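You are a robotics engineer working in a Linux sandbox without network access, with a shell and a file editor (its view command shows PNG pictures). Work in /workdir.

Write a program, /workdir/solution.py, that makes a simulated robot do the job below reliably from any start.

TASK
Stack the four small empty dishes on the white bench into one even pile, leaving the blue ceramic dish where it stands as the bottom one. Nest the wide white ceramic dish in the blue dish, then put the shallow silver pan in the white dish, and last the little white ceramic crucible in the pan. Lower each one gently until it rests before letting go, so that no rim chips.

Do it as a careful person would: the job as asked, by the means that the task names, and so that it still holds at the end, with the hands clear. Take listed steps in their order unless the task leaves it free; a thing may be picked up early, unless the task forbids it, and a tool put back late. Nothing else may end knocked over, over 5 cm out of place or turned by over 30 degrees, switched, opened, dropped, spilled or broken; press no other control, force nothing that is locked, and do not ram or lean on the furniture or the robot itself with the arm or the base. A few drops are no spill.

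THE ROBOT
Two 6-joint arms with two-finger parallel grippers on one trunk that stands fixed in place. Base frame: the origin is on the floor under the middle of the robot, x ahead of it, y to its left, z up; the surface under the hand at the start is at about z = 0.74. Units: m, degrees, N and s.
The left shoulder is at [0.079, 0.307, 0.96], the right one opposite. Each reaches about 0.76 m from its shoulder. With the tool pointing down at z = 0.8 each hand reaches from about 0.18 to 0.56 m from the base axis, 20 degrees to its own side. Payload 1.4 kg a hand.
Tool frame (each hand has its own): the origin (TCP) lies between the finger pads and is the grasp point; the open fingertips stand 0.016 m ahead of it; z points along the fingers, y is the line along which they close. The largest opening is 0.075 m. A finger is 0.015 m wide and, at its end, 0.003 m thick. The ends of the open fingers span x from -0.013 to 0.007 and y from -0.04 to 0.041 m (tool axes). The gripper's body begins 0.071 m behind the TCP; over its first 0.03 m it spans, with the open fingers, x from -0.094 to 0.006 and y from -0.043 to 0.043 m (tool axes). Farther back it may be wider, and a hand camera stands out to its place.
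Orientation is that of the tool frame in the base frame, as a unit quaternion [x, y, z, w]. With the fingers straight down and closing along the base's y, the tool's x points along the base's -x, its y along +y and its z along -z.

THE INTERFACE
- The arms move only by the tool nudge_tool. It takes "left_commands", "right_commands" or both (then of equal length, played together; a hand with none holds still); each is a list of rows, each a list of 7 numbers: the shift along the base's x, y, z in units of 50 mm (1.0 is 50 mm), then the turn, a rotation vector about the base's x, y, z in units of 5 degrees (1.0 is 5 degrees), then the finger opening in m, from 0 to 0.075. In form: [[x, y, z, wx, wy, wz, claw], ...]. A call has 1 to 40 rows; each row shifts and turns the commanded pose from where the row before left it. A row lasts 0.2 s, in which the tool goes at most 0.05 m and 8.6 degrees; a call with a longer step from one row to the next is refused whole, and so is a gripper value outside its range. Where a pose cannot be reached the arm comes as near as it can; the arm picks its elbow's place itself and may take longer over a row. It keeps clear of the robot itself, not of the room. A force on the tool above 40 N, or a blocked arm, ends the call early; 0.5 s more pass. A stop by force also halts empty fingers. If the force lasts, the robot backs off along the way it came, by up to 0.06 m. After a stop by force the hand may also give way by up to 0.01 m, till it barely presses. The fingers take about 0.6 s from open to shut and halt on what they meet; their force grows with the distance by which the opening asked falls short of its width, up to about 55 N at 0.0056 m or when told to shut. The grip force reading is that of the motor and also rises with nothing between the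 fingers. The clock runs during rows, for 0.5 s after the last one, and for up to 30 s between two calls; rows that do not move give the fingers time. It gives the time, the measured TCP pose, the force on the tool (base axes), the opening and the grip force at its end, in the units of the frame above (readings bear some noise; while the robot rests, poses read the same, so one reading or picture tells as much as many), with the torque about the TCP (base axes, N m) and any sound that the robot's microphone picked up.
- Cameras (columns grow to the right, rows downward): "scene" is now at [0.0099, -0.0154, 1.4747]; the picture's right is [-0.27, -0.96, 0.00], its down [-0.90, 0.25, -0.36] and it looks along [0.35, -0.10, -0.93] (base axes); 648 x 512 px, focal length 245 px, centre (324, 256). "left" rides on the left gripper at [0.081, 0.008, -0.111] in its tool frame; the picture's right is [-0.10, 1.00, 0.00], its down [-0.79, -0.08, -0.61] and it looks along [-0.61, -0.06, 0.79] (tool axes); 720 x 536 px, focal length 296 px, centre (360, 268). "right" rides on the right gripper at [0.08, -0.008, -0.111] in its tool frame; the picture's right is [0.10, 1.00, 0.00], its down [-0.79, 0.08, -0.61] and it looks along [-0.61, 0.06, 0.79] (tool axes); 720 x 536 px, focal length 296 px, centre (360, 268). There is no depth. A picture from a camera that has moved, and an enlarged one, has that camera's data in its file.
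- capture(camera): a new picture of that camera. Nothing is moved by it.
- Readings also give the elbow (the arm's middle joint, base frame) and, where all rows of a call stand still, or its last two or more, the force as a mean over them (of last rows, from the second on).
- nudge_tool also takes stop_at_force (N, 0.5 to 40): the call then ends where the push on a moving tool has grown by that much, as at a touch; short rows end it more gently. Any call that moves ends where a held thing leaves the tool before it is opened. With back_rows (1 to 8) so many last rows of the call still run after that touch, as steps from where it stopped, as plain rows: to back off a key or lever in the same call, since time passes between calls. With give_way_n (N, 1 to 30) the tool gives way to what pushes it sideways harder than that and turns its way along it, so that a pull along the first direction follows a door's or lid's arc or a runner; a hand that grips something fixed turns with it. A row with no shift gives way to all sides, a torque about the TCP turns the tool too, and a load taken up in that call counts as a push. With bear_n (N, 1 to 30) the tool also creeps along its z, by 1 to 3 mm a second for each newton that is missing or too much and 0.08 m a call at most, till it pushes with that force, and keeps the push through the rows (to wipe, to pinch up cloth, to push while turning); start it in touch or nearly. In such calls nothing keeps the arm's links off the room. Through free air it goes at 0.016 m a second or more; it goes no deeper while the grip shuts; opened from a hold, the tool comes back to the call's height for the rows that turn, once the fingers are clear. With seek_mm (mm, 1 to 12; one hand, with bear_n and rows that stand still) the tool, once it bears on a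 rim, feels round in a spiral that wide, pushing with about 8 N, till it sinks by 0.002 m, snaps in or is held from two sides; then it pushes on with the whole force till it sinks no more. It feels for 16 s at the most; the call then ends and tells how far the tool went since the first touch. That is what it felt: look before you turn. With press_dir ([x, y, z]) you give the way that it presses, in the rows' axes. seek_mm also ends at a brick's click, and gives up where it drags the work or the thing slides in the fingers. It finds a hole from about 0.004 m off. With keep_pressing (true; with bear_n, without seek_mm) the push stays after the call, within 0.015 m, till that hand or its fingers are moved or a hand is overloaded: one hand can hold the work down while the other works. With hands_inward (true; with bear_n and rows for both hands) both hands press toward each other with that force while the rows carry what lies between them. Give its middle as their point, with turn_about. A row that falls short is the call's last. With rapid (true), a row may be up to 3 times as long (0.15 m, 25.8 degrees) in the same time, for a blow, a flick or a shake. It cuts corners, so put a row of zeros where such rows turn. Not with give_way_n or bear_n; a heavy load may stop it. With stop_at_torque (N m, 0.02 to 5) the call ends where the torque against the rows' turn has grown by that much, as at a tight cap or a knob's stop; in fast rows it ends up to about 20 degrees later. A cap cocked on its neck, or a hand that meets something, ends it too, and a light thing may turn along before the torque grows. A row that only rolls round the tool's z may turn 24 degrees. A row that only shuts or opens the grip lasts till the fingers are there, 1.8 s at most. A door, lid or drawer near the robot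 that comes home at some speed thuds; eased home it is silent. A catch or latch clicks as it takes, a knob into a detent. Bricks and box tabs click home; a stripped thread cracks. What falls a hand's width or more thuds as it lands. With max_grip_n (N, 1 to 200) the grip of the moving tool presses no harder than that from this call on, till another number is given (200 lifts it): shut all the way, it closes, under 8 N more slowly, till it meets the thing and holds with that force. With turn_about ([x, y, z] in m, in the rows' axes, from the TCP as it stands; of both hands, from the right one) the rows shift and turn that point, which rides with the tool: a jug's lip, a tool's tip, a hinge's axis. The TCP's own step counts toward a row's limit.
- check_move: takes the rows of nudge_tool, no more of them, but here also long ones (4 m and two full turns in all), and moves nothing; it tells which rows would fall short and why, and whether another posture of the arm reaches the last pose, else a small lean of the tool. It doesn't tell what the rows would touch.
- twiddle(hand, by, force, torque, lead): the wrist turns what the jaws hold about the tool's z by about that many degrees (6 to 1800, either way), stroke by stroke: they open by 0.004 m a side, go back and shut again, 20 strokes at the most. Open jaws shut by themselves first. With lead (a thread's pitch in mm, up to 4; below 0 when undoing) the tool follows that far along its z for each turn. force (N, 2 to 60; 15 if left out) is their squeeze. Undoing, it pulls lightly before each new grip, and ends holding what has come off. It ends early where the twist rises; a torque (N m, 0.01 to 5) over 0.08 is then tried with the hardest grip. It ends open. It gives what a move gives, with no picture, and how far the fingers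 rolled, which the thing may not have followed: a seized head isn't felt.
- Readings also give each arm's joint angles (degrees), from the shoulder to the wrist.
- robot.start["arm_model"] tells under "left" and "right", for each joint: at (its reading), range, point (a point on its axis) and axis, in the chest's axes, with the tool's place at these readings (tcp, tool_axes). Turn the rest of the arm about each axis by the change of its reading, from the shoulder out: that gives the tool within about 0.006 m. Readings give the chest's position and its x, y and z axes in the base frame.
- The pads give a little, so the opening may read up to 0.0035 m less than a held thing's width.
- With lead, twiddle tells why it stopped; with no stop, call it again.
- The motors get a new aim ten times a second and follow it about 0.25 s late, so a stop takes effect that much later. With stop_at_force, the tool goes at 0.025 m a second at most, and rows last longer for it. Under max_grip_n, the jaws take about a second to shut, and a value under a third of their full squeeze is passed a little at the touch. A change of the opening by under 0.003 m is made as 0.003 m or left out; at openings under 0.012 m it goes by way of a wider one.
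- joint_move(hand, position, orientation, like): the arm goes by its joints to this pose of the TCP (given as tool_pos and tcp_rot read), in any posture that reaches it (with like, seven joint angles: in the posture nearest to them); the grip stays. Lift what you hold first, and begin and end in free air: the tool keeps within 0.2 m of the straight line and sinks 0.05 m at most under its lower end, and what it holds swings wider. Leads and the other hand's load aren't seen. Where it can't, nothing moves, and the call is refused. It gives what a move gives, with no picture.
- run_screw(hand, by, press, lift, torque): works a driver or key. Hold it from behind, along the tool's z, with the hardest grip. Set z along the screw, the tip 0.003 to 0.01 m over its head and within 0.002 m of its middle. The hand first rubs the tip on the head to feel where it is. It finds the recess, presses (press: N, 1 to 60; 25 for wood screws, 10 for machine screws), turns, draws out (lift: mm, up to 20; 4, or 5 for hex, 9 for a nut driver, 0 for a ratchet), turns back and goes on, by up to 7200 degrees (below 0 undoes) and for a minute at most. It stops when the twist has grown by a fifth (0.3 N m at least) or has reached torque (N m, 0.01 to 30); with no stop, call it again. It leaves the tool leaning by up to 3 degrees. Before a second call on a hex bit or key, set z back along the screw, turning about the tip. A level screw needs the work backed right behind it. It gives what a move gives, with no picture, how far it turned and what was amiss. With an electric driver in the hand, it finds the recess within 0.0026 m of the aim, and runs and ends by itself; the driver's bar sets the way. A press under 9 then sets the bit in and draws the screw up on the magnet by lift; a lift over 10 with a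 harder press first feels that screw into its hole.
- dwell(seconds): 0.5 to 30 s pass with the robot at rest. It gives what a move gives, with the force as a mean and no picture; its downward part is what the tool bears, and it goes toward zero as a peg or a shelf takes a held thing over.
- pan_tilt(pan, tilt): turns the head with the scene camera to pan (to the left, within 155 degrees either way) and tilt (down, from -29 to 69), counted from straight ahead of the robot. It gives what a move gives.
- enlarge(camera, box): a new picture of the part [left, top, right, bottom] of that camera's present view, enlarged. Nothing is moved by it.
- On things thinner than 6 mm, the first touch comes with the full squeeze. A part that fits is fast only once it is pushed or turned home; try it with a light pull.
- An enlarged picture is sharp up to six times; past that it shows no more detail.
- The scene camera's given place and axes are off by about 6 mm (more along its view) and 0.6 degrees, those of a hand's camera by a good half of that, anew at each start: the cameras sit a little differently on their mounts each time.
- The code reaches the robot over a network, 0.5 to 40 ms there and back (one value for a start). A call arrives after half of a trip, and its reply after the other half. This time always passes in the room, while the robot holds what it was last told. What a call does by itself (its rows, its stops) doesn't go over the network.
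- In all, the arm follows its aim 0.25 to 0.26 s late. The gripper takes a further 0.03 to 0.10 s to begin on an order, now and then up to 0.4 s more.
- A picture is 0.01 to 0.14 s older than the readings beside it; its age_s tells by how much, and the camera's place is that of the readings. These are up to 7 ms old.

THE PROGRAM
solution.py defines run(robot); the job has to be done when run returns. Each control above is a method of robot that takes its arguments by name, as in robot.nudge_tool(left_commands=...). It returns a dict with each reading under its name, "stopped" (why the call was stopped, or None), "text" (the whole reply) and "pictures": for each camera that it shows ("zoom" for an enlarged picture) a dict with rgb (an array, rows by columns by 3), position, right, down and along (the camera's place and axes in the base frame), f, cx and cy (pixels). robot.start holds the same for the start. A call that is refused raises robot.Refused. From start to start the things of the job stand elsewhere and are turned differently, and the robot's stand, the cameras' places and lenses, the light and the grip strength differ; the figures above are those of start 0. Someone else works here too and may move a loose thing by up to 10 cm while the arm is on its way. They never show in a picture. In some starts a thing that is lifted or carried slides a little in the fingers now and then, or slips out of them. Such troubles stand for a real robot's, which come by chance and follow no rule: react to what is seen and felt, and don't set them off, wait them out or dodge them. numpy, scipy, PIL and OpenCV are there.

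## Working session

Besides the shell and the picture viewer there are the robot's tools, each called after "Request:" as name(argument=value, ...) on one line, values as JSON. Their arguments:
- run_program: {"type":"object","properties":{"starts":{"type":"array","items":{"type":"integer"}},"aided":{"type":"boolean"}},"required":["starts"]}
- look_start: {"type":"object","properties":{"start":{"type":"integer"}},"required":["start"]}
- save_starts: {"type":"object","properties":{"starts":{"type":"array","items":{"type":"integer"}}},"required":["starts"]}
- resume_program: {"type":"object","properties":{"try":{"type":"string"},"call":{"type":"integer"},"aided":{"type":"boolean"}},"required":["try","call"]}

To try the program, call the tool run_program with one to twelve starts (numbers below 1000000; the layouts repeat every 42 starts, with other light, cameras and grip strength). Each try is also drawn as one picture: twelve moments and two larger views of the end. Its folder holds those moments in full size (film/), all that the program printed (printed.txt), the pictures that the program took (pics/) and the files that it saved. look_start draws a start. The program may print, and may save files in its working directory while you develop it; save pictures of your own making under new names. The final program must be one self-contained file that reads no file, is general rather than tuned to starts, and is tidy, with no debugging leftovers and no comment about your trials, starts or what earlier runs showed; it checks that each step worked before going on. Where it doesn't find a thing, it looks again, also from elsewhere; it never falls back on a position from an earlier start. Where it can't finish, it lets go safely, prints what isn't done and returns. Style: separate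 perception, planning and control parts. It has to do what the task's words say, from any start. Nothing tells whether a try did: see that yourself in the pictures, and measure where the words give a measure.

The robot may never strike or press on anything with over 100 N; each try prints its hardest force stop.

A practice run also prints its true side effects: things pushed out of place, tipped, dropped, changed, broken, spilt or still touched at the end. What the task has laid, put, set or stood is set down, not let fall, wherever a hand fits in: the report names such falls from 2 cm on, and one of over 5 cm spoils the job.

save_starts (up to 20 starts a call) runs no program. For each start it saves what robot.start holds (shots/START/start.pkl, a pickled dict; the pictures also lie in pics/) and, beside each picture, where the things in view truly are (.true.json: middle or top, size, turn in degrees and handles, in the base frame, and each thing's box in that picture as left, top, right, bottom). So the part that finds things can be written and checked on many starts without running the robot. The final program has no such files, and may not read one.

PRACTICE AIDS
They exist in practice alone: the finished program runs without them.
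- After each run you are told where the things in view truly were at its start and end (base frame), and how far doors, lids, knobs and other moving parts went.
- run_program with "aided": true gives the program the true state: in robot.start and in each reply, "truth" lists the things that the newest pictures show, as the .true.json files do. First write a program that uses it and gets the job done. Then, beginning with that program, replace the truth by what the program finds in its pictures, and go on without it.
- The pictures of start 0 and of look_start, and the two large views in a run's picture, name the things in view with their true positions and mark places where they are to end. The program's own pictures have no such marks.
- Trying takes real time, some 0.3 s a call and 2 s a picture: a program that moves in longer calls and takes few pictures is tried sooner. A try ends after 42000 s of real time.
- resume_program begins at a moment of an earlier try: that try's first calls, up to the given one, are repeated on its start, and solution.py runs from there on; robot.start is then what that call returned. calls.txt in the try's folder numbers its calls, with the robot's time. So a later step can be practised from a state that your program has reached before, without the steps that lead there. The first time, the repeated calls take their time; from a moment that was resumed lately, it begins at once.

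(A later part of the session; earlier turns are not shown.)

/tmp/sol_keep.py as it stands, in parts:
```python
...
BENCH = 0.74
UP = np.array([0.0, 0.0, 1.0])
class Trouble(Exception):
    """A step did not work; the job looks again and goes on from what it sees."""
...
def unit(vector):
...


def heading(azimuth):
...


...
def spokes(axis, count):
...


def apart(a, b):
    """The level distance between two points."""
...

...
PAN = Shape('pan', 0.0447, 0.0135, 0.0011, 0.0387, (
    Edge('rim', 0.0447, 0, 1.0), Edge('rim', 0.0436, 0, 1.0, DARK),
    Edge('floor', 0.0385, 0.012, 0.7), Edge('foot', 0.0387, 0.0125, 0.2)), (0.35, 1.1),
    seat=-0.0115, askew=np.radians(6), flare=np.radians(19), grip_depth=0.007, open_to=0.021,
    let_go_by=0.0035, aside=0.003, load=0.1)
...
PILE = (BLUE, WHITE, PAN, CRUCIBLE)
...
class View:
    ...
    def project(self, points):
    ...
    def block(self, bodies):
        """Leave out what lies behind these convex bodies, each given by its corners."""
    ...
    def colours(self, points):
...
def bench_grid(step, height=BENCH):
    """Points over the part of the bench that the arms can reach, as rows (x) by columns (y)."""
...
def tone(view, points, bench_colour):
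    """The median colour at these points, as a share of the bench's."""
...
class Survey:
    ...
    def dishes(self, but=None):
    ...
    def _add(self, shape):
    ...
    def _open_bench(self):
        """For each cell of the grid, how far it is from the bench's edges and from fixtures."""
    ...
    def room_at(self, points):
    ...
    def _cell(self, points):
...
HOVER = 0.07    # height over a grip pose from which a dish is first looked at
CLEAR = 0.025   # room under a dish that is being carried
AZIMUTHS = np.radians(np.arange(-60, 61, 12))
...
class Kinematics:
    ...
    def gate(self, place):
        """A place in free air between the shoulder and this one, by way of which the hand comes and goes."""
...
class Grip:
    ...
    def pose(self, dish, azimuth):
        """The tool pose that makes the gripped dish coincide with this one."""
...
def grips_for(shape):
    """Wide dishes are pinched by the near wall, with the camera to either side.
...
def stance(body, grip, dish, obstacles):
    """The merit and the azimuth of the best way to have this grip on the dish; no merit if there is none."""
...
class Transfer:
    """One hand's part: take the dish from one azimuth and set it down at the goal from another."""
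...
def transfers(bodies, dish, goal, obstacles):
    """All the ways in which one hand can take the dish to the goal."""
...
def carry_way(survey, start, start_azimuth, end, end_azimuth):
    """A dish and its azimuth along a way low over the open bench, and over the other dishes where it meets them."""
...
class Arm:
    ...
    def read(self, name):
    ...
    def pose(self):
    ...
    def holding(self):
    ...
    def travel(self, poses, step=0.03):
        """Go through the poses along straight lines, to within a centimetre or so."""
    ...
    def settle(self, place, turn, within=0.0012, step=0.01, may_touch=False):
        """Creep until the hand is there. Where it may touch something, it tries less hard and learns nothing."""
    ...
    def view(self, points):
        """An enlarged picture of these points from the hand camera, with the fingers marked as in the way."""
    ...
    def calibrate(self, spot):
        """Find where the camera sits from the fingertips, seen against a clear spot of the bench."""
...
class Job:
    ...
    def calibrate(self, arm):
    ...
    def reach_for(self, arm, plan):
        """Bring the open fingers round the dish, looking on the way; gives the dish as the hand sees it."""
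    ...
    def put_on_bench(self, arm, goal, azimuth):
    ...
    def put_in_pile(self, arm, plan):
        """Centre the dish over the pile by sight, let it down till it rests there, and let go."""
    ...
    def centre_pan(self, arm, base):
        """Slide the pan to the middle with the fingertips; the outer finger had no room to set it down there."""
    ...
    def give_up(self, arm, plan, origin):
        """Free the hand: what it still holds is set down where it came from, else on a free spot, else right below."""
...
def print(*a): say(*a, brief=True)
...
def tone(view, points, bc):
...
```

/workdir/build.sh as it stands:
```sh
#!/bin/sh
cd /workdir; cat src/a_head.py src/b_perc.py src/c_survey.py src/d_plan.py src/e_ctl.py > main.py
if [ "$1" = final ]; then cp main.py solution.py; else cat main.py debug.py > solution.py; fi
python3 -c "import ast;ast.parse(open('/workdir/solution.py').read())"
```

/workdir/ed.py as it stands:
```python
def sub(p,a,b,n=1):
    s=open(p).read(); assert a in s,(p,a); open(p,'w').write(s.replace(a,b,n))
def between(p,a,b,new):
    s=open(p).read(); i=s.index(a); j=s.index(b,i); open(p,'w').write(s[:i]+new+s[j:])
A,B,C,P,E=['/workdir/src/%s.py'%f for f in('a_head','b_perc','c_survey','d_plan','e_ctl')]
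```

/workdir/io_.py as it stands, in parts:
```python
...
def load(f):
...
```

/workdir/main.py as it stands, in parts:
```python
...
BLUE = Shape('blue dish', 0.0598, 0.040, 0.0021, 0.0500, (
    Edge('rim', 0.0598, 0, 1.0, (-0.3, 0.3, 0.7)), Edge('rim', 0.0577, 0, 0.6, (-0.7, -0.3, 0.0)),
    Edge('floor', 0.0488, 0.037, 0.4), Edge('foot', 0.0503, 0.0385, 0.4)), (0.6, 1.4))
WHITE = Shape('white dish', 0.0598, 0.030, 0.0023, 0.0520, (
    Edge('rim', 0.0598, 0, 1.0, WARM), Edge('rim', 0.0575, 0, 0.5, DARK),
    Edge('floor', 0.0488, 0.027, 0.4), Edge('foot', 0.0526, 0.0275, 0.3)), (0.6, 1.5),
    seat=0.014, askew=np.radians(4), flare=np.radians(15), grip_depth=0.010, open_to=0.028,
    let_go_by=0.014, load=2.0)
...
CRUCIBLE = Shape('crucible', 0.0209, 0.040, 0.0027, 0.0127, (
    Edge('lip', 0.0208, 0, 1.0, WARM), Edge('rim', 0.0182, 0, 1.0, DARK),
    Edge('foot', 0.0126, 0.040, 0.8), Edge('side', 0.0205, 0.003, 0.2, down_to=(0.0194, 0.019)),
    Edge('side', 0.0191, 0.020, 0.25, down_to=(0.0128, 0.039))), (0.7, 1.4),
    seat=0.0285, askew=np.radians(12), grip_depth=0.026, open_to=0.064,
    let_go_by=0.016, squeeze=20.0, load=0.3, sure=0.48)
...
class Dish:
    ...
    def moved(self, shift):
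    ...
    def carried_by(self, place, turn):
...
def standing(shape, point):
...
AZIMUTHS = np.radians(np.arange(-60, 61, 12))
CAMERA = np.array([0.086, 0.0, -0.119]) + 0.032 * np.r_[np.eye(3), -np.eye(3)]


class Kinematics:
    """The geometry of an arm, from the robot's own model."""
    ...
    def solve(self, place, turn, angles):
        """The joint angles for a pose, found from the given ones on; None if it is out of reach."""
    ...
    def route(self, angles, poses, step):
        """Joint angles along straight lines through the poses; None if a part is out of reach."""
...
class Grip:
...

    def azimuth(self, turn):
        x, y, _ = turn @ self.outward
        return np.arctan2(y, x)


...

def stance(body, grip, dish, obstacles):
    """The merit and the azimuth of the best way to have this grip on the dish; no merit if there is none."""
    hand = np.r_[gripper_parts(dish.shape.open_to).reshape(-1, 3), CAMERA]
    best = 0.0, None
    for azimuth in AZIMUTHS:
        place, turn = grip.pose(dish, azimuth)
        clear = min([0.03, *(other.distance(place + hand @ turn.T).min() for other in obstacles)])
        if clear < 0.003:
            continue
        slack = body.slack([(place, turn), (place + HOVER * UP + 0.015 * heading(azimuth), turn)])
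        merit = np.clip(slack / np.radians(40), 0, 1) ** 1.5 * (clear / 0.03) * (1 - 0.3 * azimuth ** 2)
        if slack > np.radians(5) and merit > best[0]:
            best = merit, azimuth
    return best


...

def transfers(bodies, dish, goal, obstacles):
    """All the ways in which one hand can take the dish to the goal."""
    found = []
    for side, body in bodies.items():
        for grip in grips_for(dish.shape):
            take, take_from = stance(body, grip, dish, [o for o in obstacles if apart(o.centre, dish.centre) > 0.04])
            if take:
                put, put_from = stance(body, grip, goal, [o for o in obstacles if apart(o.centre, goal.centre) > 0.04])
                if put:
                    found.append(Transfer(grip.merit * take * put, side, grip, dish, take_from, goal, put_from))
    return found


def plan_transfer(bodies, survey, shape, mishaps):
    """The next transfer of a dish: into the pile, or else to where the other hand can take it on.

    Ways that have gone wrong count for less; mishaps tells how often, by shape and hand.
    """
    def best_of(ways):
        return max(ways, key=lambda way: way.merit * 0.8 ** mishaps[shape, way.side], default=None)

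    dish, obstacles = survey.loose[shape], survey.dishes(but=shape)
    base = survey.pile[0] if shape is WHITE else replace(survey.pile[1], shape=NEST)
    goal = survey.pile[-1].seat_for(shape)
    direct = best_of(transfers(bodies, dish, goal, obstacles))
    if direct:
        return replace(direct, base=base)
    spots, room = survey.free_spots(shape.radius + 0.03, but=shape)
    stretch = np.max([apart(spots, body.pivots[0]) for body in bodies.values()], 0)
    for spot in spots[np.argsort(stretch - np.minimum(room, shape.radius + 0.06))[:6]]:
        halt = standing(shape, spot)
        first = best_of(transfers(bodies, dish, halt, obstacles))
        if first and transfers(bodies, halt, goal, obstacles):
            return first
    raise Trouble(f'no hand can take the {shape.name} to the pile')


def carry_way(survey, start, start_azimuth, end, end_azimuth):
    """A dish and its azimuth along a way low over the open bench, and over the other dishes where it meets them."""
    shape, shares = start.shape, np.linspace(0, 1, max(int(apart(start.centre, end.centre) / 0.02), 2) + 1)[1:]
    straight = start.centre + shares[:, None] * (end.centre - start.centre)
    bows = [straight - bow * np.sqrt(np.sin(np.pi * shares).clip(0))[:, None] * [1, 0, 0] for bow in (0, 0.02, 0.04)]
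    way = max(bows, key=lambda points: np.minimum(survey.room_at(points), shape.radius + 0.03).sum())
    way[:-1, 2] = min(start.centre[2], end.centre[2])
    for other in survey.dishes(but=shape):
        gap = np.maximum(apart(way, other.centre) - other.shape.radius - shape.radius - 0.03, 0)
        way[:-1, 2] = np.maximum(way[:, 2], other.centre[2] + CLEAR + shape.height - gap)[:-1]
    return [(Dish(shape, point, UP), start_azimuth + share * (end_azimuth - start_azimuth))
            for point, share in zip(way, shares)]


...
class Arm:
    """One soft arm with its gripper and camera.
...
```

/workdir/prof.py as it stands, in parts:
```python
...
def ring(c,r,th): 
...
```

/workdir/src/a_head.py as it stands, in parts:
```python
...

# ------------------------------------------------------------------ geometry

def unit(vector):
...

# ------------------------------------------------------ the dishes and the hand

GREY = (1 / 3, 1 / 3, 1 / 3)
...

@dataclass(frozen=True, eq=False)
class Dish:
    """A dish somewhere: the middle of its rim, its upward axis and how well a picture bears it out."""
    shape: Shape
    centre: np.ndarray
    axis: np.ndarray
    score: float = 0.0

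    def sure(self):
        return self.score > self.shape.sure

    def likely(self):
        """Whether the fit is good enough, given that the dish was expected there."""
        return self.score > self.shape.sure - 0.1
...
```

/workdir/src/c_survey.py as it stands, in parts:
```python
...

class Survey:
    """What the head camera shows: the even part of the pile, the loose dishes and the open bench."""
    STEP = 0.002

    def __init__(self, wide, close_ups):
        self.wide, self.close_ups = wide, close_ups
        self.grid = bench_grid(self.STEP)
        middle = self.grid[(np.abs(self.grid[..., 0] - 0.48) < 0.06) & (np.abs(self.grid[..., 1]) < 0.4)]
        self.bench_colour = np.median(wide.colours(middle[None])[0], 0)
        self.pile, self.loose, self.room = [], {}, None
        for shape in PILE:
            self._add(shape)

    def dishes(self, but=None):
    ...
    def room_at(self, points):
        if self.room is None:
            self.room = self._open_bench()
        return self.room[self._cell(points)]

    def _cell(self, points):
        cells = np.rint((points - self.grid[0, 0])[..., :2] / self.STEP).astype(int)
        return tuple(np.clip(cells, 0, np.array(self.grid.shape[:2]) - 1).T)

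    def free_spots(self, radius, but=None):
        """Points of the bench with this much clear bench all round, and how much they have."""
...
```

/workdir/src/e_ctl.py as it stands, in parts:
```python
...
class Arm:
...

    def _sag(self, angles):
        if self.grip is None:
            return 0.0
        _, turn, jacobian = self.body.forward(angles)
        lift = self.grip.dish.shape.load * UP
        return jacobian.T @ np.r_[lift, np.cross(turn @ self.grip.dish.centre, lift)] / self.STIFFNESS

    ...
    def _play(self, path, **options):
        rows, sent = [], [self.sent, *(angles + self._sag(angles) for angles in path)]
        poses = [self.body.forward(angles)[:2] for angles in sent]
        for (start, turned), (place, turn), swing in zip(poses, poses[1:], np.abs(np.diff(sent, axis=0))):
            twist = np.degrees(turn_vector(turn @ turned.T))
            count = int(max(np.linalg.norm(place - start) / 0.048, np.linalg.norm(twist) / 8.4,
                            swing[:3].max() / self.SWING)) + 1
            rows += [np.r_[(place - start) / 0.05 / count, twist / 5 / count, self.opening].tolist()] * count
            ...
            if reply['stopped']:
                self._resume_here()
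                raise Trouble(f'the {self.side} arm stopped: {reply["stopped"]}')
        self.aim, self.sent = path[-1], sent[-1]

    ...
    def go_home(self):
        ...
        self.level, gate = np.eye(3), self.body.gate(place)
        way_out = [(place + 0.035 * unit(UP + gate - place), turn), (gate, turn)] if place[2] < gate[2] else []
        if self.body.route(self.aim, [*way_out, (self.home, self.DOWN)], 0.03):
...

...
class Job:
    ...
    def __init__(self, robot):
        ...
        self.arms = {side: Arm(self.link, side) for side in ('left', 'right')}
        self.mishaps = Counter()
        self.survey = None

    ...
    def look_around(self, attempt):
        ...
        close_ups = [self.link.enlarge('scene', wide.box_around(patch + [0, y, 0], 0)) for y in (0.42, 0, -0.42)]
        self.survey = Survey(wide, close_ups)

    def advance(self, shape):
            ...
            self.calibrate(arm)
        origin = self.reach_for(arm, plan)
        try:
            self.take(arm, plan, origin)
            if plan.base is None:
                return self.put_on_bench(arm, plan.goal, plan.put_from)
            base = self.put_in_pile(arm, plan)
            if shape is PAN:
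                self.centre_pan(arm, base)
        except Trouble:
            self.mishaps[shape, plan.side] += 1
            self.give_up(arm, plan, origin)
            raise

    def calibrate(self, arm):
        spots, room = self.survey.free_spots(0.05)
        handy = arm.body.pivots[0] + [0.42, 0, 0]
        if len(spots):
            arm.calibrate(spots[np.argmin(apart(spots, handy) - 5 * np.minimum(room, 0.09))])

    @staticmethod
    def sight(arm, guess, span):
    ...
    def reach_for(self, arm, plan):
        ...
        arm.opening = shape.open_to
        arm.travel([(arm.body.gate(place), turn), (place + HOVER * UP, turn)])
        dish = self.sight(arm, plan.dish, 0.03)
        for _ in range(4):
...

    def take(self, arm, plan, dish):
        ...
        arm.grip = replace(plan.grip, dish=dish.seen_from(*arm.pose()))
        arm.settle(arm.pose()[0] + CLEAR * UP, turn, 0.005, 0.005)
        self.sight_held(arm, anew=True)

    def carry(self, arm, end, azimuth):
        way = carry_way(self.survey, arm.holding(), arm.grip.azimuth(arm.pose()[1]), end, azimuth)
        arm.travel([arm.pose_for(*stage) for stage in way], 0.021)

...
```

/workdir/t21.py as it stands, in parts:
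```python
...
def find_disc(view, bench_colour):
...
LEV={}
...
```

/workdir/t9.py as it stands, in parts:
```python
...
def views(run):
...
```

```bash
cd /workdir && cat > t22.py <<'E'
from t21 import *
ims=[]
for run in sorted(os.listdir('runs')):
    if run[:3] not in('018','019','020'): continue
    for n,w,cs in list(views(run))[:1]:
        g=bench_grid(.002); m=g[(np.abs(g[...,0]-.48)<.06)&(np.abs(g[...,1])<.4)]; bc=np.median(w.colours(m[None])[0],0)
        c=np.r_[LEV[int(run.split('start')[1])%42],.965]
        t=np.log(tone(w,c+.03*spokes(heading(0),24),bc)); b=np.log(tone(w,c+[.1,-.2,.05]+.02*spokes(UP,24),bc))
        print(run,'disc',np.array([t[0]-t[1],t[1]-t[2],t.mean()]),'belt',np.array([b[0]-b[1],b[1]-b[2],b.mean()]),bc)
        u,v=w.project(c).astype(int); ims.append(cv2.resize(w.rgb[v-45:v+45,u-45:u+75,::-1],None,fx=2,fy=2))
ims+= [ims[0]*0]*(-len(ims)%5)
cv2.imwrite('v/fx/d.png',np.vstack([np.hstack(ims[i:i+5]) for i in range(0,len(ims),5)]))
E
python3 t22.py
```

```text
018_start3 disc [ 0.37 -0.01 -0.37] belt [ 0.19 -0.02 -0.25] [223.35 217.69 214.19]
018_start4 disc [ 0.3  -0.05 -0.36] belt [ 0.13 -0.06 -0.19] [205.66 209.95 206.13]
018_start7 disc [ 0.39 -0.05 -0.46] belt [ 0.21 -0.08 -0.33] [205.2  198.38 193.62]
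018_start8 disc [ 0.35 -0.02 -0.41] belt [ 0.17 -0.03 -0.26] [186.05 198.48 207.07]
019_start10 disc [ 0.36 -0.04 -0.5 ] belt [ 0.16 -0.05 -0.22] [188.36 192.64 196.19]
019_start12 disc [ 0.35 -0.02 -0.35] belt [ 0.09  0.02 -0.14] [197.05 196.55 197.41]
019_start27 disc [ 0.3   0.04 -0.3 ] belt [ 0.17  0.02 -0.24] [187.12 191.69 189.66]
019_start3 disc [ 0.36 -0.01 -0.37] belt [ 0.19 -0.03 -0.25] [223.41 217.72 214.2 ]
019_start40 disc [ 0.23 -0.09 -0.2 ] belt [ 0.1  -0.06 -0.12] [204.98 205.56 206.93]
019_start9 disc [ 0.31 -0.03 -0.3 ] belt [ 0.14 -0.04 -0.18] [174.39 183.99 193.73]
020_start10 disc [ 0.36 -0.04 -0.5 ] belt [ 0.17 -0.05 -0.22] [188.39 192.68 196.22]
020_start11 disc [ 0.3  -0.06 -0.29] belt [ 0.13 -0.06 -0.17] [218.55 233.08 238.21]
020_start12 disc [ 0.34 -0.02 -0.34] belt [ 0.11  0.03 -0.19] [197.09 196.63 197.42]
020_start13 disc [ 0.32 -0.04 -0.35] belt [ 0.13 -0.05 -0.17] [187.46 191.39 191.84]
020_start14 disc [ 0.33 -0.05 -0.35] belt [ 0.16 -0.08 -0.27] [181.5  190.88 195.15]
020_start15 disc [ 0.24 -0.04 -0.25] belt [ 0.1  -0.04 -0.16] [215.78 220.65 220.52]
020_start16 disc [ 0.38 -0.02 -0.37] belt [ 0.19 -0.03 -0.2 ] [187.87 189.33 188.5 ]
020_start17 disc [ 0.42  0.02 -0.43] belt [ 0.23 -0.   -0.29] [183.12 187.16 189.66]
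020_start25 disc [ 0.3   0.   -0.33] belt [ 0.16 -0.02 -0.24] [201.39 206.75 208.12]
020_start40 disc [ 0.23 -0.08 -0.2 ] belt [ 0.1  -0.06 -0.12] [204.97 205.59 206.93][ WARN:0@4.978] global loadsave.cpp:1063 imwrite_ Unsupported depth image for selected encoder is fallbacked to CV_8U.
```

View /workdir/v/fx/d.png

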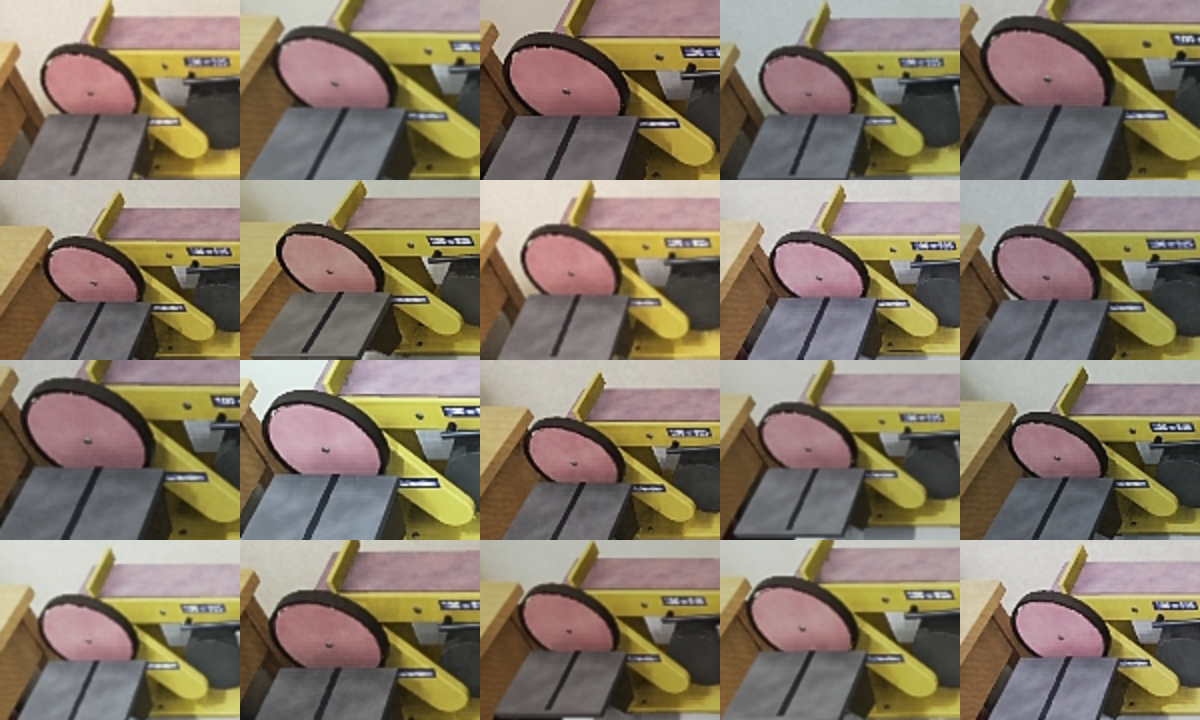

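```bash
cd /workdir && python3 - <<'E'
from ed import *
between('t21.py',"    red, green, blue =","    k=np.unravel",'''    ring = spokes(heading(0), 24)
    inner, rim, guard = (view.colours(grid[:, :, None] + radius * ring[ring[:, 2] > -0.3]) / bench_colour
                         for radius in (0.04, 0.064, 0.08))
    red, green, blue = np.moveaxis(np.r_['2', inner, rim], -1, 0)
    pink = np.clip((red - green - np.abs(green - blue)) / 0.1, 0, 1).mean(2)
    score = ndimage.gaussian_filter(pink - guard.mean((2, 3)), 1)
''')
E
python3 t21.py | awk 'NR%3==1'
```

```text
018_start3 5 [-15. -15.] 0.44 0.0
018_start4 4 [  3. -11.] 0.62 0.0
018_start7 5 [-13.  -5.] 0.65 0.04
018_start8 4 [-19. -11.] 0.48 0.0
019_start10 5 [11.  3.] 0.67 0.0
019_start12 5 [-37. -23.] 0.62 0.04
019_start27 5 [-15. -15.] 0.56 0.0
019_start3 5 [-15. -11.] 0.46 0.0
019_start40 5 [-29. -21.] 0.51 0.0
019_start9 5 [-27.  -9.] 0.52 0.0
020_start10 5 [11.  3.] 0.67 0.0
020_start11 5 [-9. -5.] 0.56 0.0
020_start12 5 [-37. -23.] 0.62 0.05
020_start13 5 [-5. -1.] 0.6 0.0
020_start14 5 [-25. -23.] 0.61 0.0
020_start15 5 [-29.  -9.] 0.54 0.0
020_start16 5 [-39. -11.] 0.58 0.04
020_start17 5 [-11.  -3.] 0.65 0.15
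020_start25 5 [-7.  5.] 0.62 0.02
020_start40 5 [-29. -21.] 0.51 0.0
```

```bash
cd /workdir && cat > t23.py <<'E'
from t21 import *
import re
R=[]
for run in sorted(os.listdir('runs')):
    if run[:3] not in('018','019','020'): continue
    m=re.search(r'^\s*\d+     cruci \S+ \[(.*?)\] \S+ T\[(.*?)\]',open(f'runs/{run}/log.txt').read(),re.M)
    e=np.array(m[1].split(),float)-np.array(m[2].split(),float)
    for n,w,cs in list(views(run))[:1]:
        g=bench_grid(.002); m=g[(np.abs(g[...,0]-.48)<.06)&(np.abs(g[...,1])<.4)]; bc=np.median(w.colours(m[None])[0],0)
        p,s,f=find_disc(w,bc); d=(p[:2]-LEV[int(run.split('start')[1])%42])*1000
        print(run,d,e[:2],d-e[:2]); 
        if abs(e[:2]).max()<40: R.append(d-e[:2])
print(np.mean(R,0),np.std(R,0))
E
python3 t23.py
```

```text
018_start3 [-15. -15.] [0.5 1.4] [-15.5 -16.4]
018_start4 [  3. -11.] [14.9  0.5] [-11.9 -11.5]
018_start7 [-13.  -5.] [5.7 4.7] [-18.7  -9.7]
018_start8 [-19. -11.] [2.4 1.2] [-21.4 -12.2]
019_start10 [11.  3.] [11.3 -0.4] [-0.3  3.4]
019_start12 [-37. -23.] [-18.   -8.2] [-19.  -14.8]
019_start27 [-15. -15.] [2.3 1.1] [-17.3 -16.1]
019_start3 [-15. -11.] [0.6 1.3] [-15.6 -12.3]
019_start40 [-29. -21.] [ 1.5 -8.4] [-30.5 -12.6]
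019_start9 [-27.  -9.] [-3.7  2.6] [-23.3 -11.6]
020_start10 [11.  3.] [11.2 -0.5] [-0.2  3.5]
020_start11 [-9. -5.] [7.7 7.1] [-16.7 -12.1]
020_start12 [-37. -23.] [-18.   -8.1] [-19.  -14.9]
020_start13 [-5. -1.] [10.8  3.1] [-15.8  -4.1]
020_start14 [-25. -23.] [ -5.7 -10.9] [-19.3 -12.1]
020_start15 [-29.  -9.] [-4.3  0.7] [-24.7  -9.7]
020_start16 [-39. -11.] [-17.4   0.5] [-21.6 -11.5]
020_start17 [-11.  -3.] [5.  3.2] [-16.   -6.2]
020_start25 [-7.  5.] [14.   9.3] [-21.   -4.3]
020_start40 [-29. -21.] [ 1.5 -8.2] [-30.5 -12.8]
[-17.91  -9.9 ] [7.46 5.52]
```

```bash
cd /workdir && cp -r src /tmp/src_before_fixtures && python3 - <<'E'
from ed import *
sub(A,'''# ------------------------------------------------------------------ geometry
''','''class Blocked(Trouble):
    """The hand has run into something."""


# ------------------------------------------------------------------ geometry
''')
sub(A,'''# ------------------------------------------------------ the dishes and the hand
''','''@dataclass(frozen=True, eq=False)
class Block:
    """A box in the room that the hand has to stay out of."""
    low: np.ndarray
    high: np.ndarray

    def distance(self, points):
        gaps = np.maximum(self.low - points, points - self.high)
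        return np.linalg.norm(np.maximum(gaps, 0), axis=-1) + np.minimum(gaps.max(-1), 0)


# ------------------------------------------------------ the dishes and the hand
''')
sub(A,'''@dataclass(frozen=True, eq=False)
class Dish:''','''def hand_points(opening):
    """Points that fill the room taken by the hand, its wrist and its camera, in tool axes."""
    sections = [[(x, y, z) for x in np.linspace(back, 0.008, 5) for y in np.linspace(-half, half, 7)]
                for z, back, half in ((0.017, -0.013, opening / 2 + 0.004), (-0.071, -0.094, 0.055),
                                      (-0.1, -0.094, 0.05), (-0.12, -0.08, 0.04), (-0.2, -0.08, 0.04))]
    camera = np.array([0.086, 0.0, -0.119]) + 0.032 * np.r_[np.eye(3), -np.eye(3)]
    return np.r_[np.linspace(sections[:-1], sections[1:], 6).reshape(-1, 3), camera]


@dataclass(frozen=True, eq=False)
class Dish:''')
sub(C,'''class Survey:
    """What the head camera shows: the even part of the pile, the loose dishes and the open bench."""
    STEP = 0.002

    def __init__(self, wide, close_ups):
''','''def sanding_tables(view, bench_colour):
    """The sander's table, if it shows: it juts out over the bench from under a pink disc in a black guard."""
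    grid, ring = bench_grid(0.004, BENCH + 0.213)[50:], spokes(heading(0), 24)
    inner, outer, guard = (view.colours(grid[:, :, None] + radius * ring[ring[:, 2] > -0.3]) / bench_colour
                           for radius in (0.04, 0.064, 0.08))
    red, green, blue = np.moveaxis(np.concatenate([inner, outer], 2), -1, 0)
    pink = np.clip((red - green - np.abs(green - blue)) / 0.1, 0, 1).mean(2)
    score = ndimage.gaussian_filter(pink - guard.mean((2, 3)), 1)
    disc = grid.reshape(-1, 3)[score.argmax()]
    return [Block(disc + [-0.152, -0.082, -0.05], disc + [0.1, 0.082, -0.02])] if score.max() > 0.25 else []


class Survey:
    """What the head camera shows: the even part of the pile, the loose dishes, the open bench and the fixtures."""
    STEP = 0.002

    def __init__(self, wide, close_ups, felt):
''')
sub(C,'''        self.pile, self.loose, self.room = [], {}, None
        for shape in PILE:
            self._add(shape)
''','''        self.pile, self.loose = [], {}
        for shape in PILE:
            self._add(shape)
        self.room = self._open_bench()
        self.back = np.where(self.room.any(0), ((self.grid[..., 0] + 0.02) * (self.room > 0)).max(0), 1.0)
        self.blocks = [*sanding_tables(wide, self.bench_colour), *felt]
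''')
sub(C,'''        if self.room is None:
            self.room = self._open_bench()
        return self.room[self._cell(points)]
''','''        return self.room[self._cell(points)]

    def fixture_gap(self, points):
        """How far the nearest of these points stays from what stands behind the open bench or hangs over it."""
        before_back = self.back[self._cell(points)[1]] - points[:, 0]
        return np.min([before_back, *(block.distance(points) for block in self.blocks)])
''')
sub(P,'''CAMERA = np.array([0.086, 0.0, -0.119]) + 0.032 * np.r_[np.eye(3), -np.eye(3)]
''','')
sub(P,'''    def azimuth(self, turn):''','''    def raised(self, height, place, turn):
        """The pose that is higher by so much; a hand that holds its dish whole draws back along its fingers."""
        way = UP if self.dish.shape.flare else turn[:, 2] / turn[2, 2]
        return place + height * way, turn

    def azimuth(self, turn):''')
between(P,'def stance(','@dataclass(frozen=True, eq=False)\nclass Transfer','''def stance(body, grip, dish, survey):
    """The merit and the azimuth of the best way to have this grip on the dish; no merit if there is none."""
    hand = hand_points(dish.shape.open_to)
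    others = [other for other in survey.dishes(but=dish.shape) if apart(other.centre, dish.centre) > 0.04]
    best = 0.0, None
    for azimuth in AZIMUTHS:
        place, turn = grip.pose(dish, azimuth)
        poses = [grip.raised(height, place, turn) for height in (0, CLEAR, HOVER)]
        clear = min([0.03, *(other.distance(place + hand @ turn.T).min() for other in others)])
        if clear < 0.003:
            continue
        slack = body.slack([poses[0], poses[-1], (place + 0.06 * UP + 0.015 * heading(azimuth), turn)])
        gap = min(0.02, *(survey.fixture_gap(at + hand @ turn.T) for at, _ in poses))
        merit = (np.clip(slack / np.radians(40), 0, 1) ** 1.5 * (1 - 0.3 * azimuth ** 2)
                 * clear / 0.03 * np.exp((gap - 0.02) / 0.01))
        if slack > np.radians(5) and merit > best[0]:
            best = merit, azimuth
    return best


''')
between(P,'def transfers(','def plan_transfer','''def transfers(bodies, dish, goal, survey):
    """All the ways in which one hand can take the dish to the goal."""
    found = []
    for side, body in bodies.items():
        for grip in grips_for(dish.shape):
            take, take_from = stance(body, grip, dish, survey)
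            put, put_from = stance(body, grip, goal, survey) if take else (0, None)
            if put:
                found.append(Transfer(grip.merit * take * put, side, grip, dish, take_from, goal, put_from))
    return found


''')
sub(P,"dish, obstacles = survey.loose[shape], survey.dishes(but=shape)","dish = survey.loose[shape]")
sub(P,"goal, obstacles))","goal, survey))"); sub(P,"halt, obstacles))","halt, survey))"); sub(P,"halt, goal, obstacles)","halt, goal, survey)")
s=open(P).read(); open(P,'w').write(s[:s.index('def carry_way')]+'''def carry_way(survey, grip, start, start_azimuth, end, end_azimuth):
    """A dish and its azimuth along a way low over the open bench, and over the other dishes where it meets them."""
    shape, shares = start.shape, np.linspace(0, 1, max(int(apart(start.centre, end.centre) / 0.02), 2) + 1)[1:]
    hand = hand_points(shape.open_to)

    def bowed(inward):
        way = start.centre + shares[:, None] * (end.centre - start.centre)
        way[:-1, 0] -= inward * np.sqrt(np.sin(np.pi * shares[:-1]))
        way[:-1, 2] = min(start.centre[2], end.centre[2])
        for other in survey.dishes(but=shape):
            gap = np.maximum(apart(way, other.centre) - other.shape.radius - shape.radius - 0.03, 0)
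            way[:-1, 2] = np.maximum(way[:, 2], other.centre[2] + CLEAR + shape.height - gap)[:-1]
        return [(Dish(shape, point, UP), start_azimuth + share * (end_azimuth - start_azimuth))
                for point, share in zip(way, shares)]

    def room(dish, azimuth):
        place, turn = grip.pose(dish, azimuth)
        return min(survey.room_at(dish.centre) - shape.radius, survey.fixture_gap(place + hand @ turn.T), 0.03)

    return max(map(bowed, (0, 0.02, 0.04)), key=lambda way: sum(room(*stage) for stage in way))
''')
sub(E,'''                raise Trouble(f'the {self.side} arm stopped: {reply["stopped"]}')''','''                kind = Blocked if 'force' in reply['stopped'] or 'block' in reply['stopped'] else Trouble
                raise kind(f'the {self.side} arm stopped: {reply["stopped"]}')''')
sub(E,"[(place + 0.035 * unit(UP + gate - place), turn), (gate, turn)]","[(place - 0.035 * turn[:, 2], turn), (gate, turn)]")
sub(E,"        self.mishaps = Counter()\n","        self.mishaps, self.felt = Counter(), []\n")
sub(E,"Survey(wide, close_ups)","Survey(wide, close_ups, self.felt)")
between(E,"        origin = self.reach_for(arm, plan)","    def calibrate(self, arm)",'''        try:
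            origin = self.reach_for(arm, plan)
        except Blocked:
            self.felt.append(arm.block_ahead())
            raise
        try:
            self.take(arm, plan, origin)
            if plan.base is None:
                return self.put_on_bench(arm, plan.goal, plan.put_from)
            base = self.put_in_pile(arm, plan)
            if shape is PAN:
                self.centre_pan(arm, base)
        except Trouble as trouble:
            self.mishaps[shape, plan.side] += 1
            if isinstance(trouble, Blocked):
                self.felt.append(arm.block_ahead())
            self.give_up(arm, plan, origin)
            raise

''')
sub(E,'''        arm.travel([(arm.body.gate(place), turn), (place + HOVER * UP, turn)])
''','''        hover = plan.grip.raised(HOVER, place, turn)
        arm.travel([(arm.body.gate(place), turn), hover])
        if np.linalg.norm(arm.pose()[0] - hover[0]) > 0.025:
            raise Blocked(f'the hand does not get over the {shape.name}')
''')
sub(E,"arm.settle(arm.pose()[0] + CLEAR * UP, turn, 0.005, 0.005)","arm.settle(*plan.grip.raised(CLEAR, *arm.pose()), 0.005, 0.005)")
sub(E,"carry_way(self.survey, arm.holding()","carry_way(self.survey, arm.grip, arm.holding()")
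sub(E,'''    def _sag(self''','''    def block_ahead(self):
        """The room just beyond the body of the hand, where something must be if the hand has run into a fixture."""
        place, turn = self.pose()
        hand = place + hand_points(self.opening) @ turn.T
        low, high = hand.min(0), hand.max(0)
        return Block(np.array([high[0] - 0.01, low[1], place[2] + 0.04]), np.array([1.0, high[1], place[2] + 0.15]))

    def _sag(self''')
E
./build.sh; grep -h "STOP" runs/*/log.txt | sed 's/[0-9]\+/N/g' | sort | uniq -c | sort -rn | cut -c1-260
```

```text
      7 N STOP stopped in row N (left hand): the force on the tool passed its limit at N N (the readings are from after the stop); the commanded pose is now the measured one
      1  N STOP t: N.N
      1  N STOP stopped in row N (right hand): the held thing left the tool; the commanded pose is now the measured one
```

```bash
cd /workdir && grep -l "STOP t:" runs/*/log.txt; grep -h -B3 -A32 "STOP t:" runs/*/log.txt | cut -c1-250 | head -60
```

```text
runs/011_start0/log.txt
 25     creep z 775.5 err [0.8 0.2 1.5] [ 0.2 -0.1  0.2] F [2.9, 4.5, -1.3] w 0.0231
 26   fit white 0.51 [405.6  71.2 768.9] moved [-1.1  0.9 -0.2] tilt [ 0. -0.] T[402.  80. 755.] foot 0.74 tilt 0
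 27   fingers (0.0, 7) 0.0032 54.8
 28 STOP t: 34.7
left_tool_pos: [0.1991, 0.4526, 0.9993]
left_tcp_rot: [0.0, 1.0, 0.004, -0.002]
left_ft_force: [0.6, -0.1, -0.6]
left_ft_torque: [0.01, -0.01, 0.0]
left_width: 0.075
left_grip_force: 0.0
left_joint angles: [-39.5, -7.4, 0.0, 107.2, 80.0, 90.5, -39.4]
left_elbow: [0.049, 0.2909, 1.2221]
right_tool_pos: [0.3535, 0.0678, 0.8055]
right_tcp_rot: [0.771, -0.623, 0.087, -0.106]
right_ft_force: [-0.5, -1.0, 0.0]
right_ft_torque: [0.01, 0.01, -0.02]
right_width: 0.0
right_grip_force: 41.9
right_joint angles: [59.1, 49.3, 0.0, 76.3, 43.7, 101.5, -44.1]
right_elbow: [0.173, -0.111, 1.1318]
right 
 29     creep z 844.6 err [1.2 2.8 5.6] [ 1.1 -0.5 -0.1] F [1.7, 1.6, -2.4] w 0.0
 30 Looking again: the right arm stopped: stopped in row 6 (right hand): the held thing left the tool; the commanded pose is now the measured one.
 37   fit white 0.63 [ 482.7 -159.5  780.8] moved [ -0.8   0.4 -14.2] tilt [ 0.1 -0.4] T[407.  88. 755.] foot 0.74 tilt 0
 37 SURVEY pile 1
 37     blue  0.66 [ 483.5 -160.   780. ] 0.0 T[ 486. -155.  760.] foot 0.74 tilt 0
 37     white 0.56 [404.6  83.5 770. ] 0.0 T[407.  88. 755.] foot 0.74 tilt 0
 37     pan 0.57 [ 371.9 -398.6  753.5] 0.0 T[ 375. -393.  748.] foot 0.74 tilt 0
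 37     cruci 0.63 [463.4 188.2 780. ] 0.0 T[465. 193. 760.] foot 0.74 tilt 0
 37 PLAN white dish right 0.99 [  0. -15.] [12.  0.] 
 39   fit white 0.58 [410.3  75.8 766.9] moved [ 5.7 -7.6 -3.1] tilt [0.7 1.9] T[407.  88. 755.] foot 0.74 tilt 0
 40     creep z 799.3 err [-3.8 -1.3 -0.4] [ 0.3 -0.   0.2] F [-0.1, 0.4, 1.3] w 0.0221
 41     creep z 793.7 err [-1.4 -4.2 -6. ] [-0.6  0.4  0. ] F [-2.4, -3.1, 0.2] w 0.0221
 42     creep z 805.3 err [0.1 1.2 5.6] [ 0.5 -0.   0.4] F [0.7, 0.1, -2.9] w 0.0221
 43   fit white 0.54 [410.5  79.8 769.4] moved [-0.9  1.3  1.5] tilt [ 0.1 -0.1] T[407.  88. 755.] foot 0.74 tilt 0
 44     creep z 777.3 err [0.2 1.  3. ] [-0.   0.  -0.3] F [-1.2, -2.1, 1.4] w 0.0221
```

```bash
cd /workdir && python3 - <<'E'
from ed import *
sub(E,"kind = Blocked if 'force' in reply['stopped'] or 'block' in reply['stopped'] else Trouble","kind = Trouble if 'held thing' in reply['stopped'] else Blocked")
E
./build.sh; cat > t8.py <<'E'
# offline plan check over all layouts
exec(open('main.py').read())
import pickle,json,time,sys
np.set_printoptions(precision=0,suppress=True,linewidth=200)
N={'rinsing dish':BLUE,'etching dish':WHITE,'weighing pan':PAN,'crucible':CRUCIBLE}
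class S(Survey):
    def __init__(s,T,disc):
        s.pile=[standing(BLUE,T['rinsing dish'])]; s.loose={N[n]:standing(N[n],T[n]) for n in list(N)[1:]}; s.grid=bench_grid(s.STEP); s.edge=disc[0]-.323
        ys=s.grid[0,:,1]; s.back=np.where(ys<disc[1]-.42,disc[0]-.045,disc[0]+.02); s.back[ys<disc[1]-1.15]=disc[0]-.125
        s.blocks=[Block(disc + [-0.152, -0.082, -0.05], disc + [0.1, 0.082, -0.02])]
    def room_at(s,p): return np.maximum(np.minimum(p[...,0]-s.edge,s.back[s._cell(p)[1]]-p[...,0]),0)
for k in (range(int(sys.argv[1]),int(sys.argv[2])) if len(sys.argv)==3 else map(int,sys.argv[1].split(','))):
    d=pickle.load(open(f'shots/{k}/start.pkl','rb')); T={}
    for c in ['scene','left','right']:
        for t in json.load(open(f'shots/{k}/pics/000_{c}.true.json'))['things']: T[t['name']]=np.array(t['centre'])
    B={h:Kinematics(d['arm_model'][h],np.array(d['chest position'])) for h in('left','right')}
    disc=np.r_[T['lower grip lever'][:2]+[.043,.676] if 'lower grip lever' in T else T['upper grip lever'][:2]+[.043,.873] if 'upper grip lever' in T else [.735,.545],.953]
    s=S(T,disc); line=f'{k:2d} '; t0=time.process_time()
    while len(s.pile)<4:
        sh=PILE[len(s.pile)]
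        try: p=plan_transfer(B,s,sh,Counter())
        except Trouble as e: line+=str(e); break
        b=B[p.side]; home=np.array([.2,.45 if p.side=='left' else -.45,1]); q=b.solve(home,Arm.DOWN,b.rest)
        P,R=p.grip.pose(p.dish,p.take_from); end=p.goal.moved(UP*.05); P2,R2=p.grip.pose(p.goal,p.put_from)
        up=p.grip.dish.carried_by(*p.grip.raised(CLEAR,P,R))
        poses=[(b.gate(P),R),p.grip.raised(HOVER,P,R),(P,R),*[p.grip.pose(*w) for w in carry_way(s,p.grip,up,p.take_from,end,p.put_from)],(P2,R2),(P2-.07*R2[:,2],R2),(b.gate(P2),R2),(home,Arm.DOWN)]
        r=b.route(q,poses,.03); H=hand_points(sh.open_to); gaps=[s.fixture_gap(a+H@t.T)*1000 for a,t in poses]
        line+=f"{sh.name[:3]} {p.side[0]} {p.merit:.2f} {np.degrees(np.arcsin(p.grip.dish.axis[:2])).sum():+3.0f} {np.degrees(p.take_from):+3.0f}{np.degrees(p.put_from):+4.0f} g{min(gaps):.0f}{'' if r else ' NOROUTE'} | "
        if p.base is None: s.loose[sh]=p.goal; line+=f'via {p.goal.centre[:2]*1000} '
        else: s.pile.append(p.goal); del s.loose[sh]
    print(line,f'{time.process_time()-t0:.0f}s',flush=True)
E
(python3 t8.py 0 21 > /tmp/a.txt & python3 t8.py 21 42 > /tmp/b.txt; wait); cat /tmp/a.txt /tmp/b.txt
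```

```text
 0 whi r 0.95 -15 +24  +0 g129 | pan r 0.90 +19 +24 +24 g83 | cru l 0.18 -38  +0 -48 g45 |  1s
 1 whi l 0.38 +15  +0 -36 g76 | pan r 0.98 -19  +0 +12 g95 | cru l 0.35 -38 +36 -36 g26 |  1s
 2 whi l 0.56 +15 -12 -36 g149 | pan r 0.99 -19 -12  +0 g178 | cru l 0.59 -38  +0 -12 g98 |  1s
 3 whi r 0.32 -15 +48 +24 g123 | pan r 0.81 -19  +0 +12 g120 | cru l 0.89 -28  +0 -12 g81 | via [476.  16.] cru r 0.60 -38  +0  +0 g79 |  3s
 4 whi r 1.00 -15  +0  +0 g85 | pan r 0.95 +19  +0 +24 g39 | cru r 0.59 -38 +12  +0 g34 |  1s
 5 whi l 0.62 +15 -12 -36 g110 | pan r 0.99 -19 -12  +0 g130 | cru l 0.56 -38 +24 -12 g130 |  1s
 6 whi r 0.99 -15 +12  +0 g129 | pan r 0.84 +19 +36 +24 g83 | cru l 1.00 -18  +0  +0 g36 | via [380.  -8.] cru r 1.00 -18  +0  +0 g35 |  3s
 7 whi r 0.78 -15 +24  +0 g112 | pan r 0.95 -19 -24  +0 g105 | cru l 0.90 -28  +0  +0 g78 | via [428.  -8.] cru r 0.90 -28  +0  +0 g38 |  3s
 8 whi r 0.97 -15 +12 -12 g110 | pan r 0.99 +19  +0 +12 g103 | cru r 0.81 -28 +24  +0 g55 |  1s
 9 whi l 0.37 +15 -12 -48 g138 | pan r 0.99 -19 -12  +0 g120 | cru l 0.41 -38 +24 -36 g131 |  1s
10 whi r 1.00 -15  +0  +0 g144 | pan r 0.99 +19  +0 +12 g118 | cru r 0.76 -28 +36  +0 g70 |  1s
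11 whi l 0.48 +15  +0 -48 g111 | pan r 0.87 +19 +12 +36 g81 | cru l 0.50 -38 +36 -24 g21 |  1s
12 whi r 0.96 -15 +12  +0 g129 | pan r 0.95 +19  +0 +12 g204 | cru l 0.99 -18  +0 -12 g115 | via [428.  -8.] cru r 1.00 -18  +0  +0 g136 |  3s
13 whi r 0.97 -15 +12 -12 g86 | pan r 0.99 +19  +0 +12 g79 | cru l 0.90 -28  +0  +0 g74 | via [428.  -8.] cru r 0.90 -28  +0  +0 g31 |  3s
14 whi l 0.87 +15  +0 -24 g107 | pan r 0.75 -19  +0 +24 g100 | cru l 0.60 -38  +0  +0 g30 |  1s
15 whi r 1.00 -15  +0  +0 g108 | pan r 0.99 +19  +0 +12 g82 | cru r 0.60 -38  +0  +0 g57 |  1s
16 whi r 0.99 -15  +0 -12 g91 | pan r 0.99 +19  +0 +12 g84 | cru r 0.90 -28  +0  +0 g36 |  1s
17 whi l 0.95 +15  +0 -24 g141 | pan r 0.82 -19 +12 +12 g81 | cru l 0.47 -38 +48  +0 g20 |  1s
18 whi l 0.64 -15 -24 -36 g111 | pan r 0.84 +19 +24 +36 g100 | cru l 0.60 -38  +0  +0 g108 |  1s
19 whi l 0.92 +15  +0 -12 g167 | pan r 0.87 -19  +0 +24 g88 | cru l 0.90 -28  +0  +0 g101 |  1s
20 whi r 0.97 -15 +12 -12 g76 | pan r 0.99 +19  +0 +12 g69 | cru r 0.85 -28 +24  +0 g21 |  1s
21 whi r 0.95 -15 +12  +0 g125 | pan r 0.99 -19 -12  +0 g117 | cru l 0.29 -38  +0 -48 g62 |  1s
22 whi r 0.79 -15 +24 -36 g107 | pan r 0.87 +19  +0 +36 g152 | cru l 1.00 -18  +0  +0 g89 | via [380.  -8.] cru r 1.00 -18  +0  +0 g135 |  3s
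23 whi r 0.61 +15 +24 +24 g85 | pan r 0.95 +19  +0 +24 g131 | cru r 0.90 -28  +0  +0 g103 |  1s
24 whi r 0.93 -15  +0 -12 g96 | pan r 0.99 +19  +0 +12 g89 | cru l 0.90 -28  +0  +0 g133 | via [476.  -8.] cru r 0.90 -28  +0  +0 g41 |  3s
25 whi r 0.27 +15 +24 +24 g71 | pan r 0.99 -19 -12  +0 g103 | cru l 0.90 -28  +0  +0 g92 | via [476.  -8.] cru r 0.87 -28  +0 +12 g26 |  3s
26 whi l 0.90 +15  +0 -24 g52 | pan r 0.98 -19  +0 +12 g103 | cru l 0.83 -28 -24 -12 g66 |  1s
27 whi r 0.19 -15 +48 +24 g105 | pan r 0.73 -19  +0 +24 g104 | cru l 0.90 -28  +0  +0 g163 | via [476.  -8.] cru r 0.60 -38  +0  +0 g66 |  3s
28 whi r 0.95 -15 +24  +0 g141 | pan r 0.93 +19 +12 +24 g69 | cru l 0.99 -18  +0 -12 g112 | via [428.  -8.] cru r 1.00 -18  +0  +0 g66 |  2s
29 whi l 0.63 +15 +12 -24 g105 | pan l 0.69 +19 -24 -12 g101 | cru l 0.60 -38  +0  +0 g43 |  1s
30 whi r 0.99 -15  +0 -12 g120 | pan r 0.99 +19  +0 +12 g113 | cru r 0.90 -28  +0  +0 g65 |  1s
31 whi r 0.57 +15 +36 +12 g72 | pan r 0.95 +19 -12 +12 g154 | cru r 0.90 -18 +12  +0 g86 |  1s
32 whi r 1.00 -15  +0  +0 g116 | pan r 0.95 +19  +0 +24 g70 | cru r 0.56 -38 +24  +0 g65 |  1s
33 whi l 0.80 +15 +12 -12 g90 | pan r 0.62 +19 +24 +36 g41 | cru l 0.85 -28  +0 -12 g28 |  1s
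34 whi l 0.95 +15 +24  +0 g142 | pan r 0.37 -19  +0 +48 g157 | cru l 0.99 -18  +0  +0 g33 |  1s
35 whi l 0.81 +15  +0 -24 g150 | pan r 0.99 -19 -12  +0 g197 | cru l 0.60 -38  +0  +0 g27 |  1s
36 whi l 0.79 +15  +0 -24 g139 | pan r 0.93 -19 -12 +24 g114 | cru l 0.72 -28  +0 -24 g30 |  1s
37 whi r 0.82 -15 +24  +0 g104 | pan r 0.98 -19 -12  +0 g75 | cru l 0.99 -18  +0 -12 g38 | via [428.  -8.] cru r 0.90 -28  +0  +0 g42 |  2s
38 whi r 0.99 -15 +12  +0 g106 | pan r 0.99 -19 -12  +0 g99 | cru l 0.90 -28  +0  +0 g69 | via [428.  -8.] cru r 0.90 -28  +0  +0 g32 |  3s
39 whi r 0.99 -15 +12  +0 g222 | pan r 0.95 +19  +0 +24 g78 | cru l 0.84 -28 -12  +0 g57 | via [428.  -8.] cru r 1.00 -18  +0  +0 g129 |  3s
40 whi r 0.97 -15 +12 -12 g107 | pan r 0.99 +19  +0 +12 g79 | cru r 0.27 -38 +48 -24 g127 |  1s
41 whi r 0.99 -15 +12  +0 g144 | pan r 0.95 +19  +0 +24 g159 | cru l 0.97 -18 -12 -12 g99 | via [428.  -8.] cru r 1.00 -18  +0  +0 g111 |  2s
```

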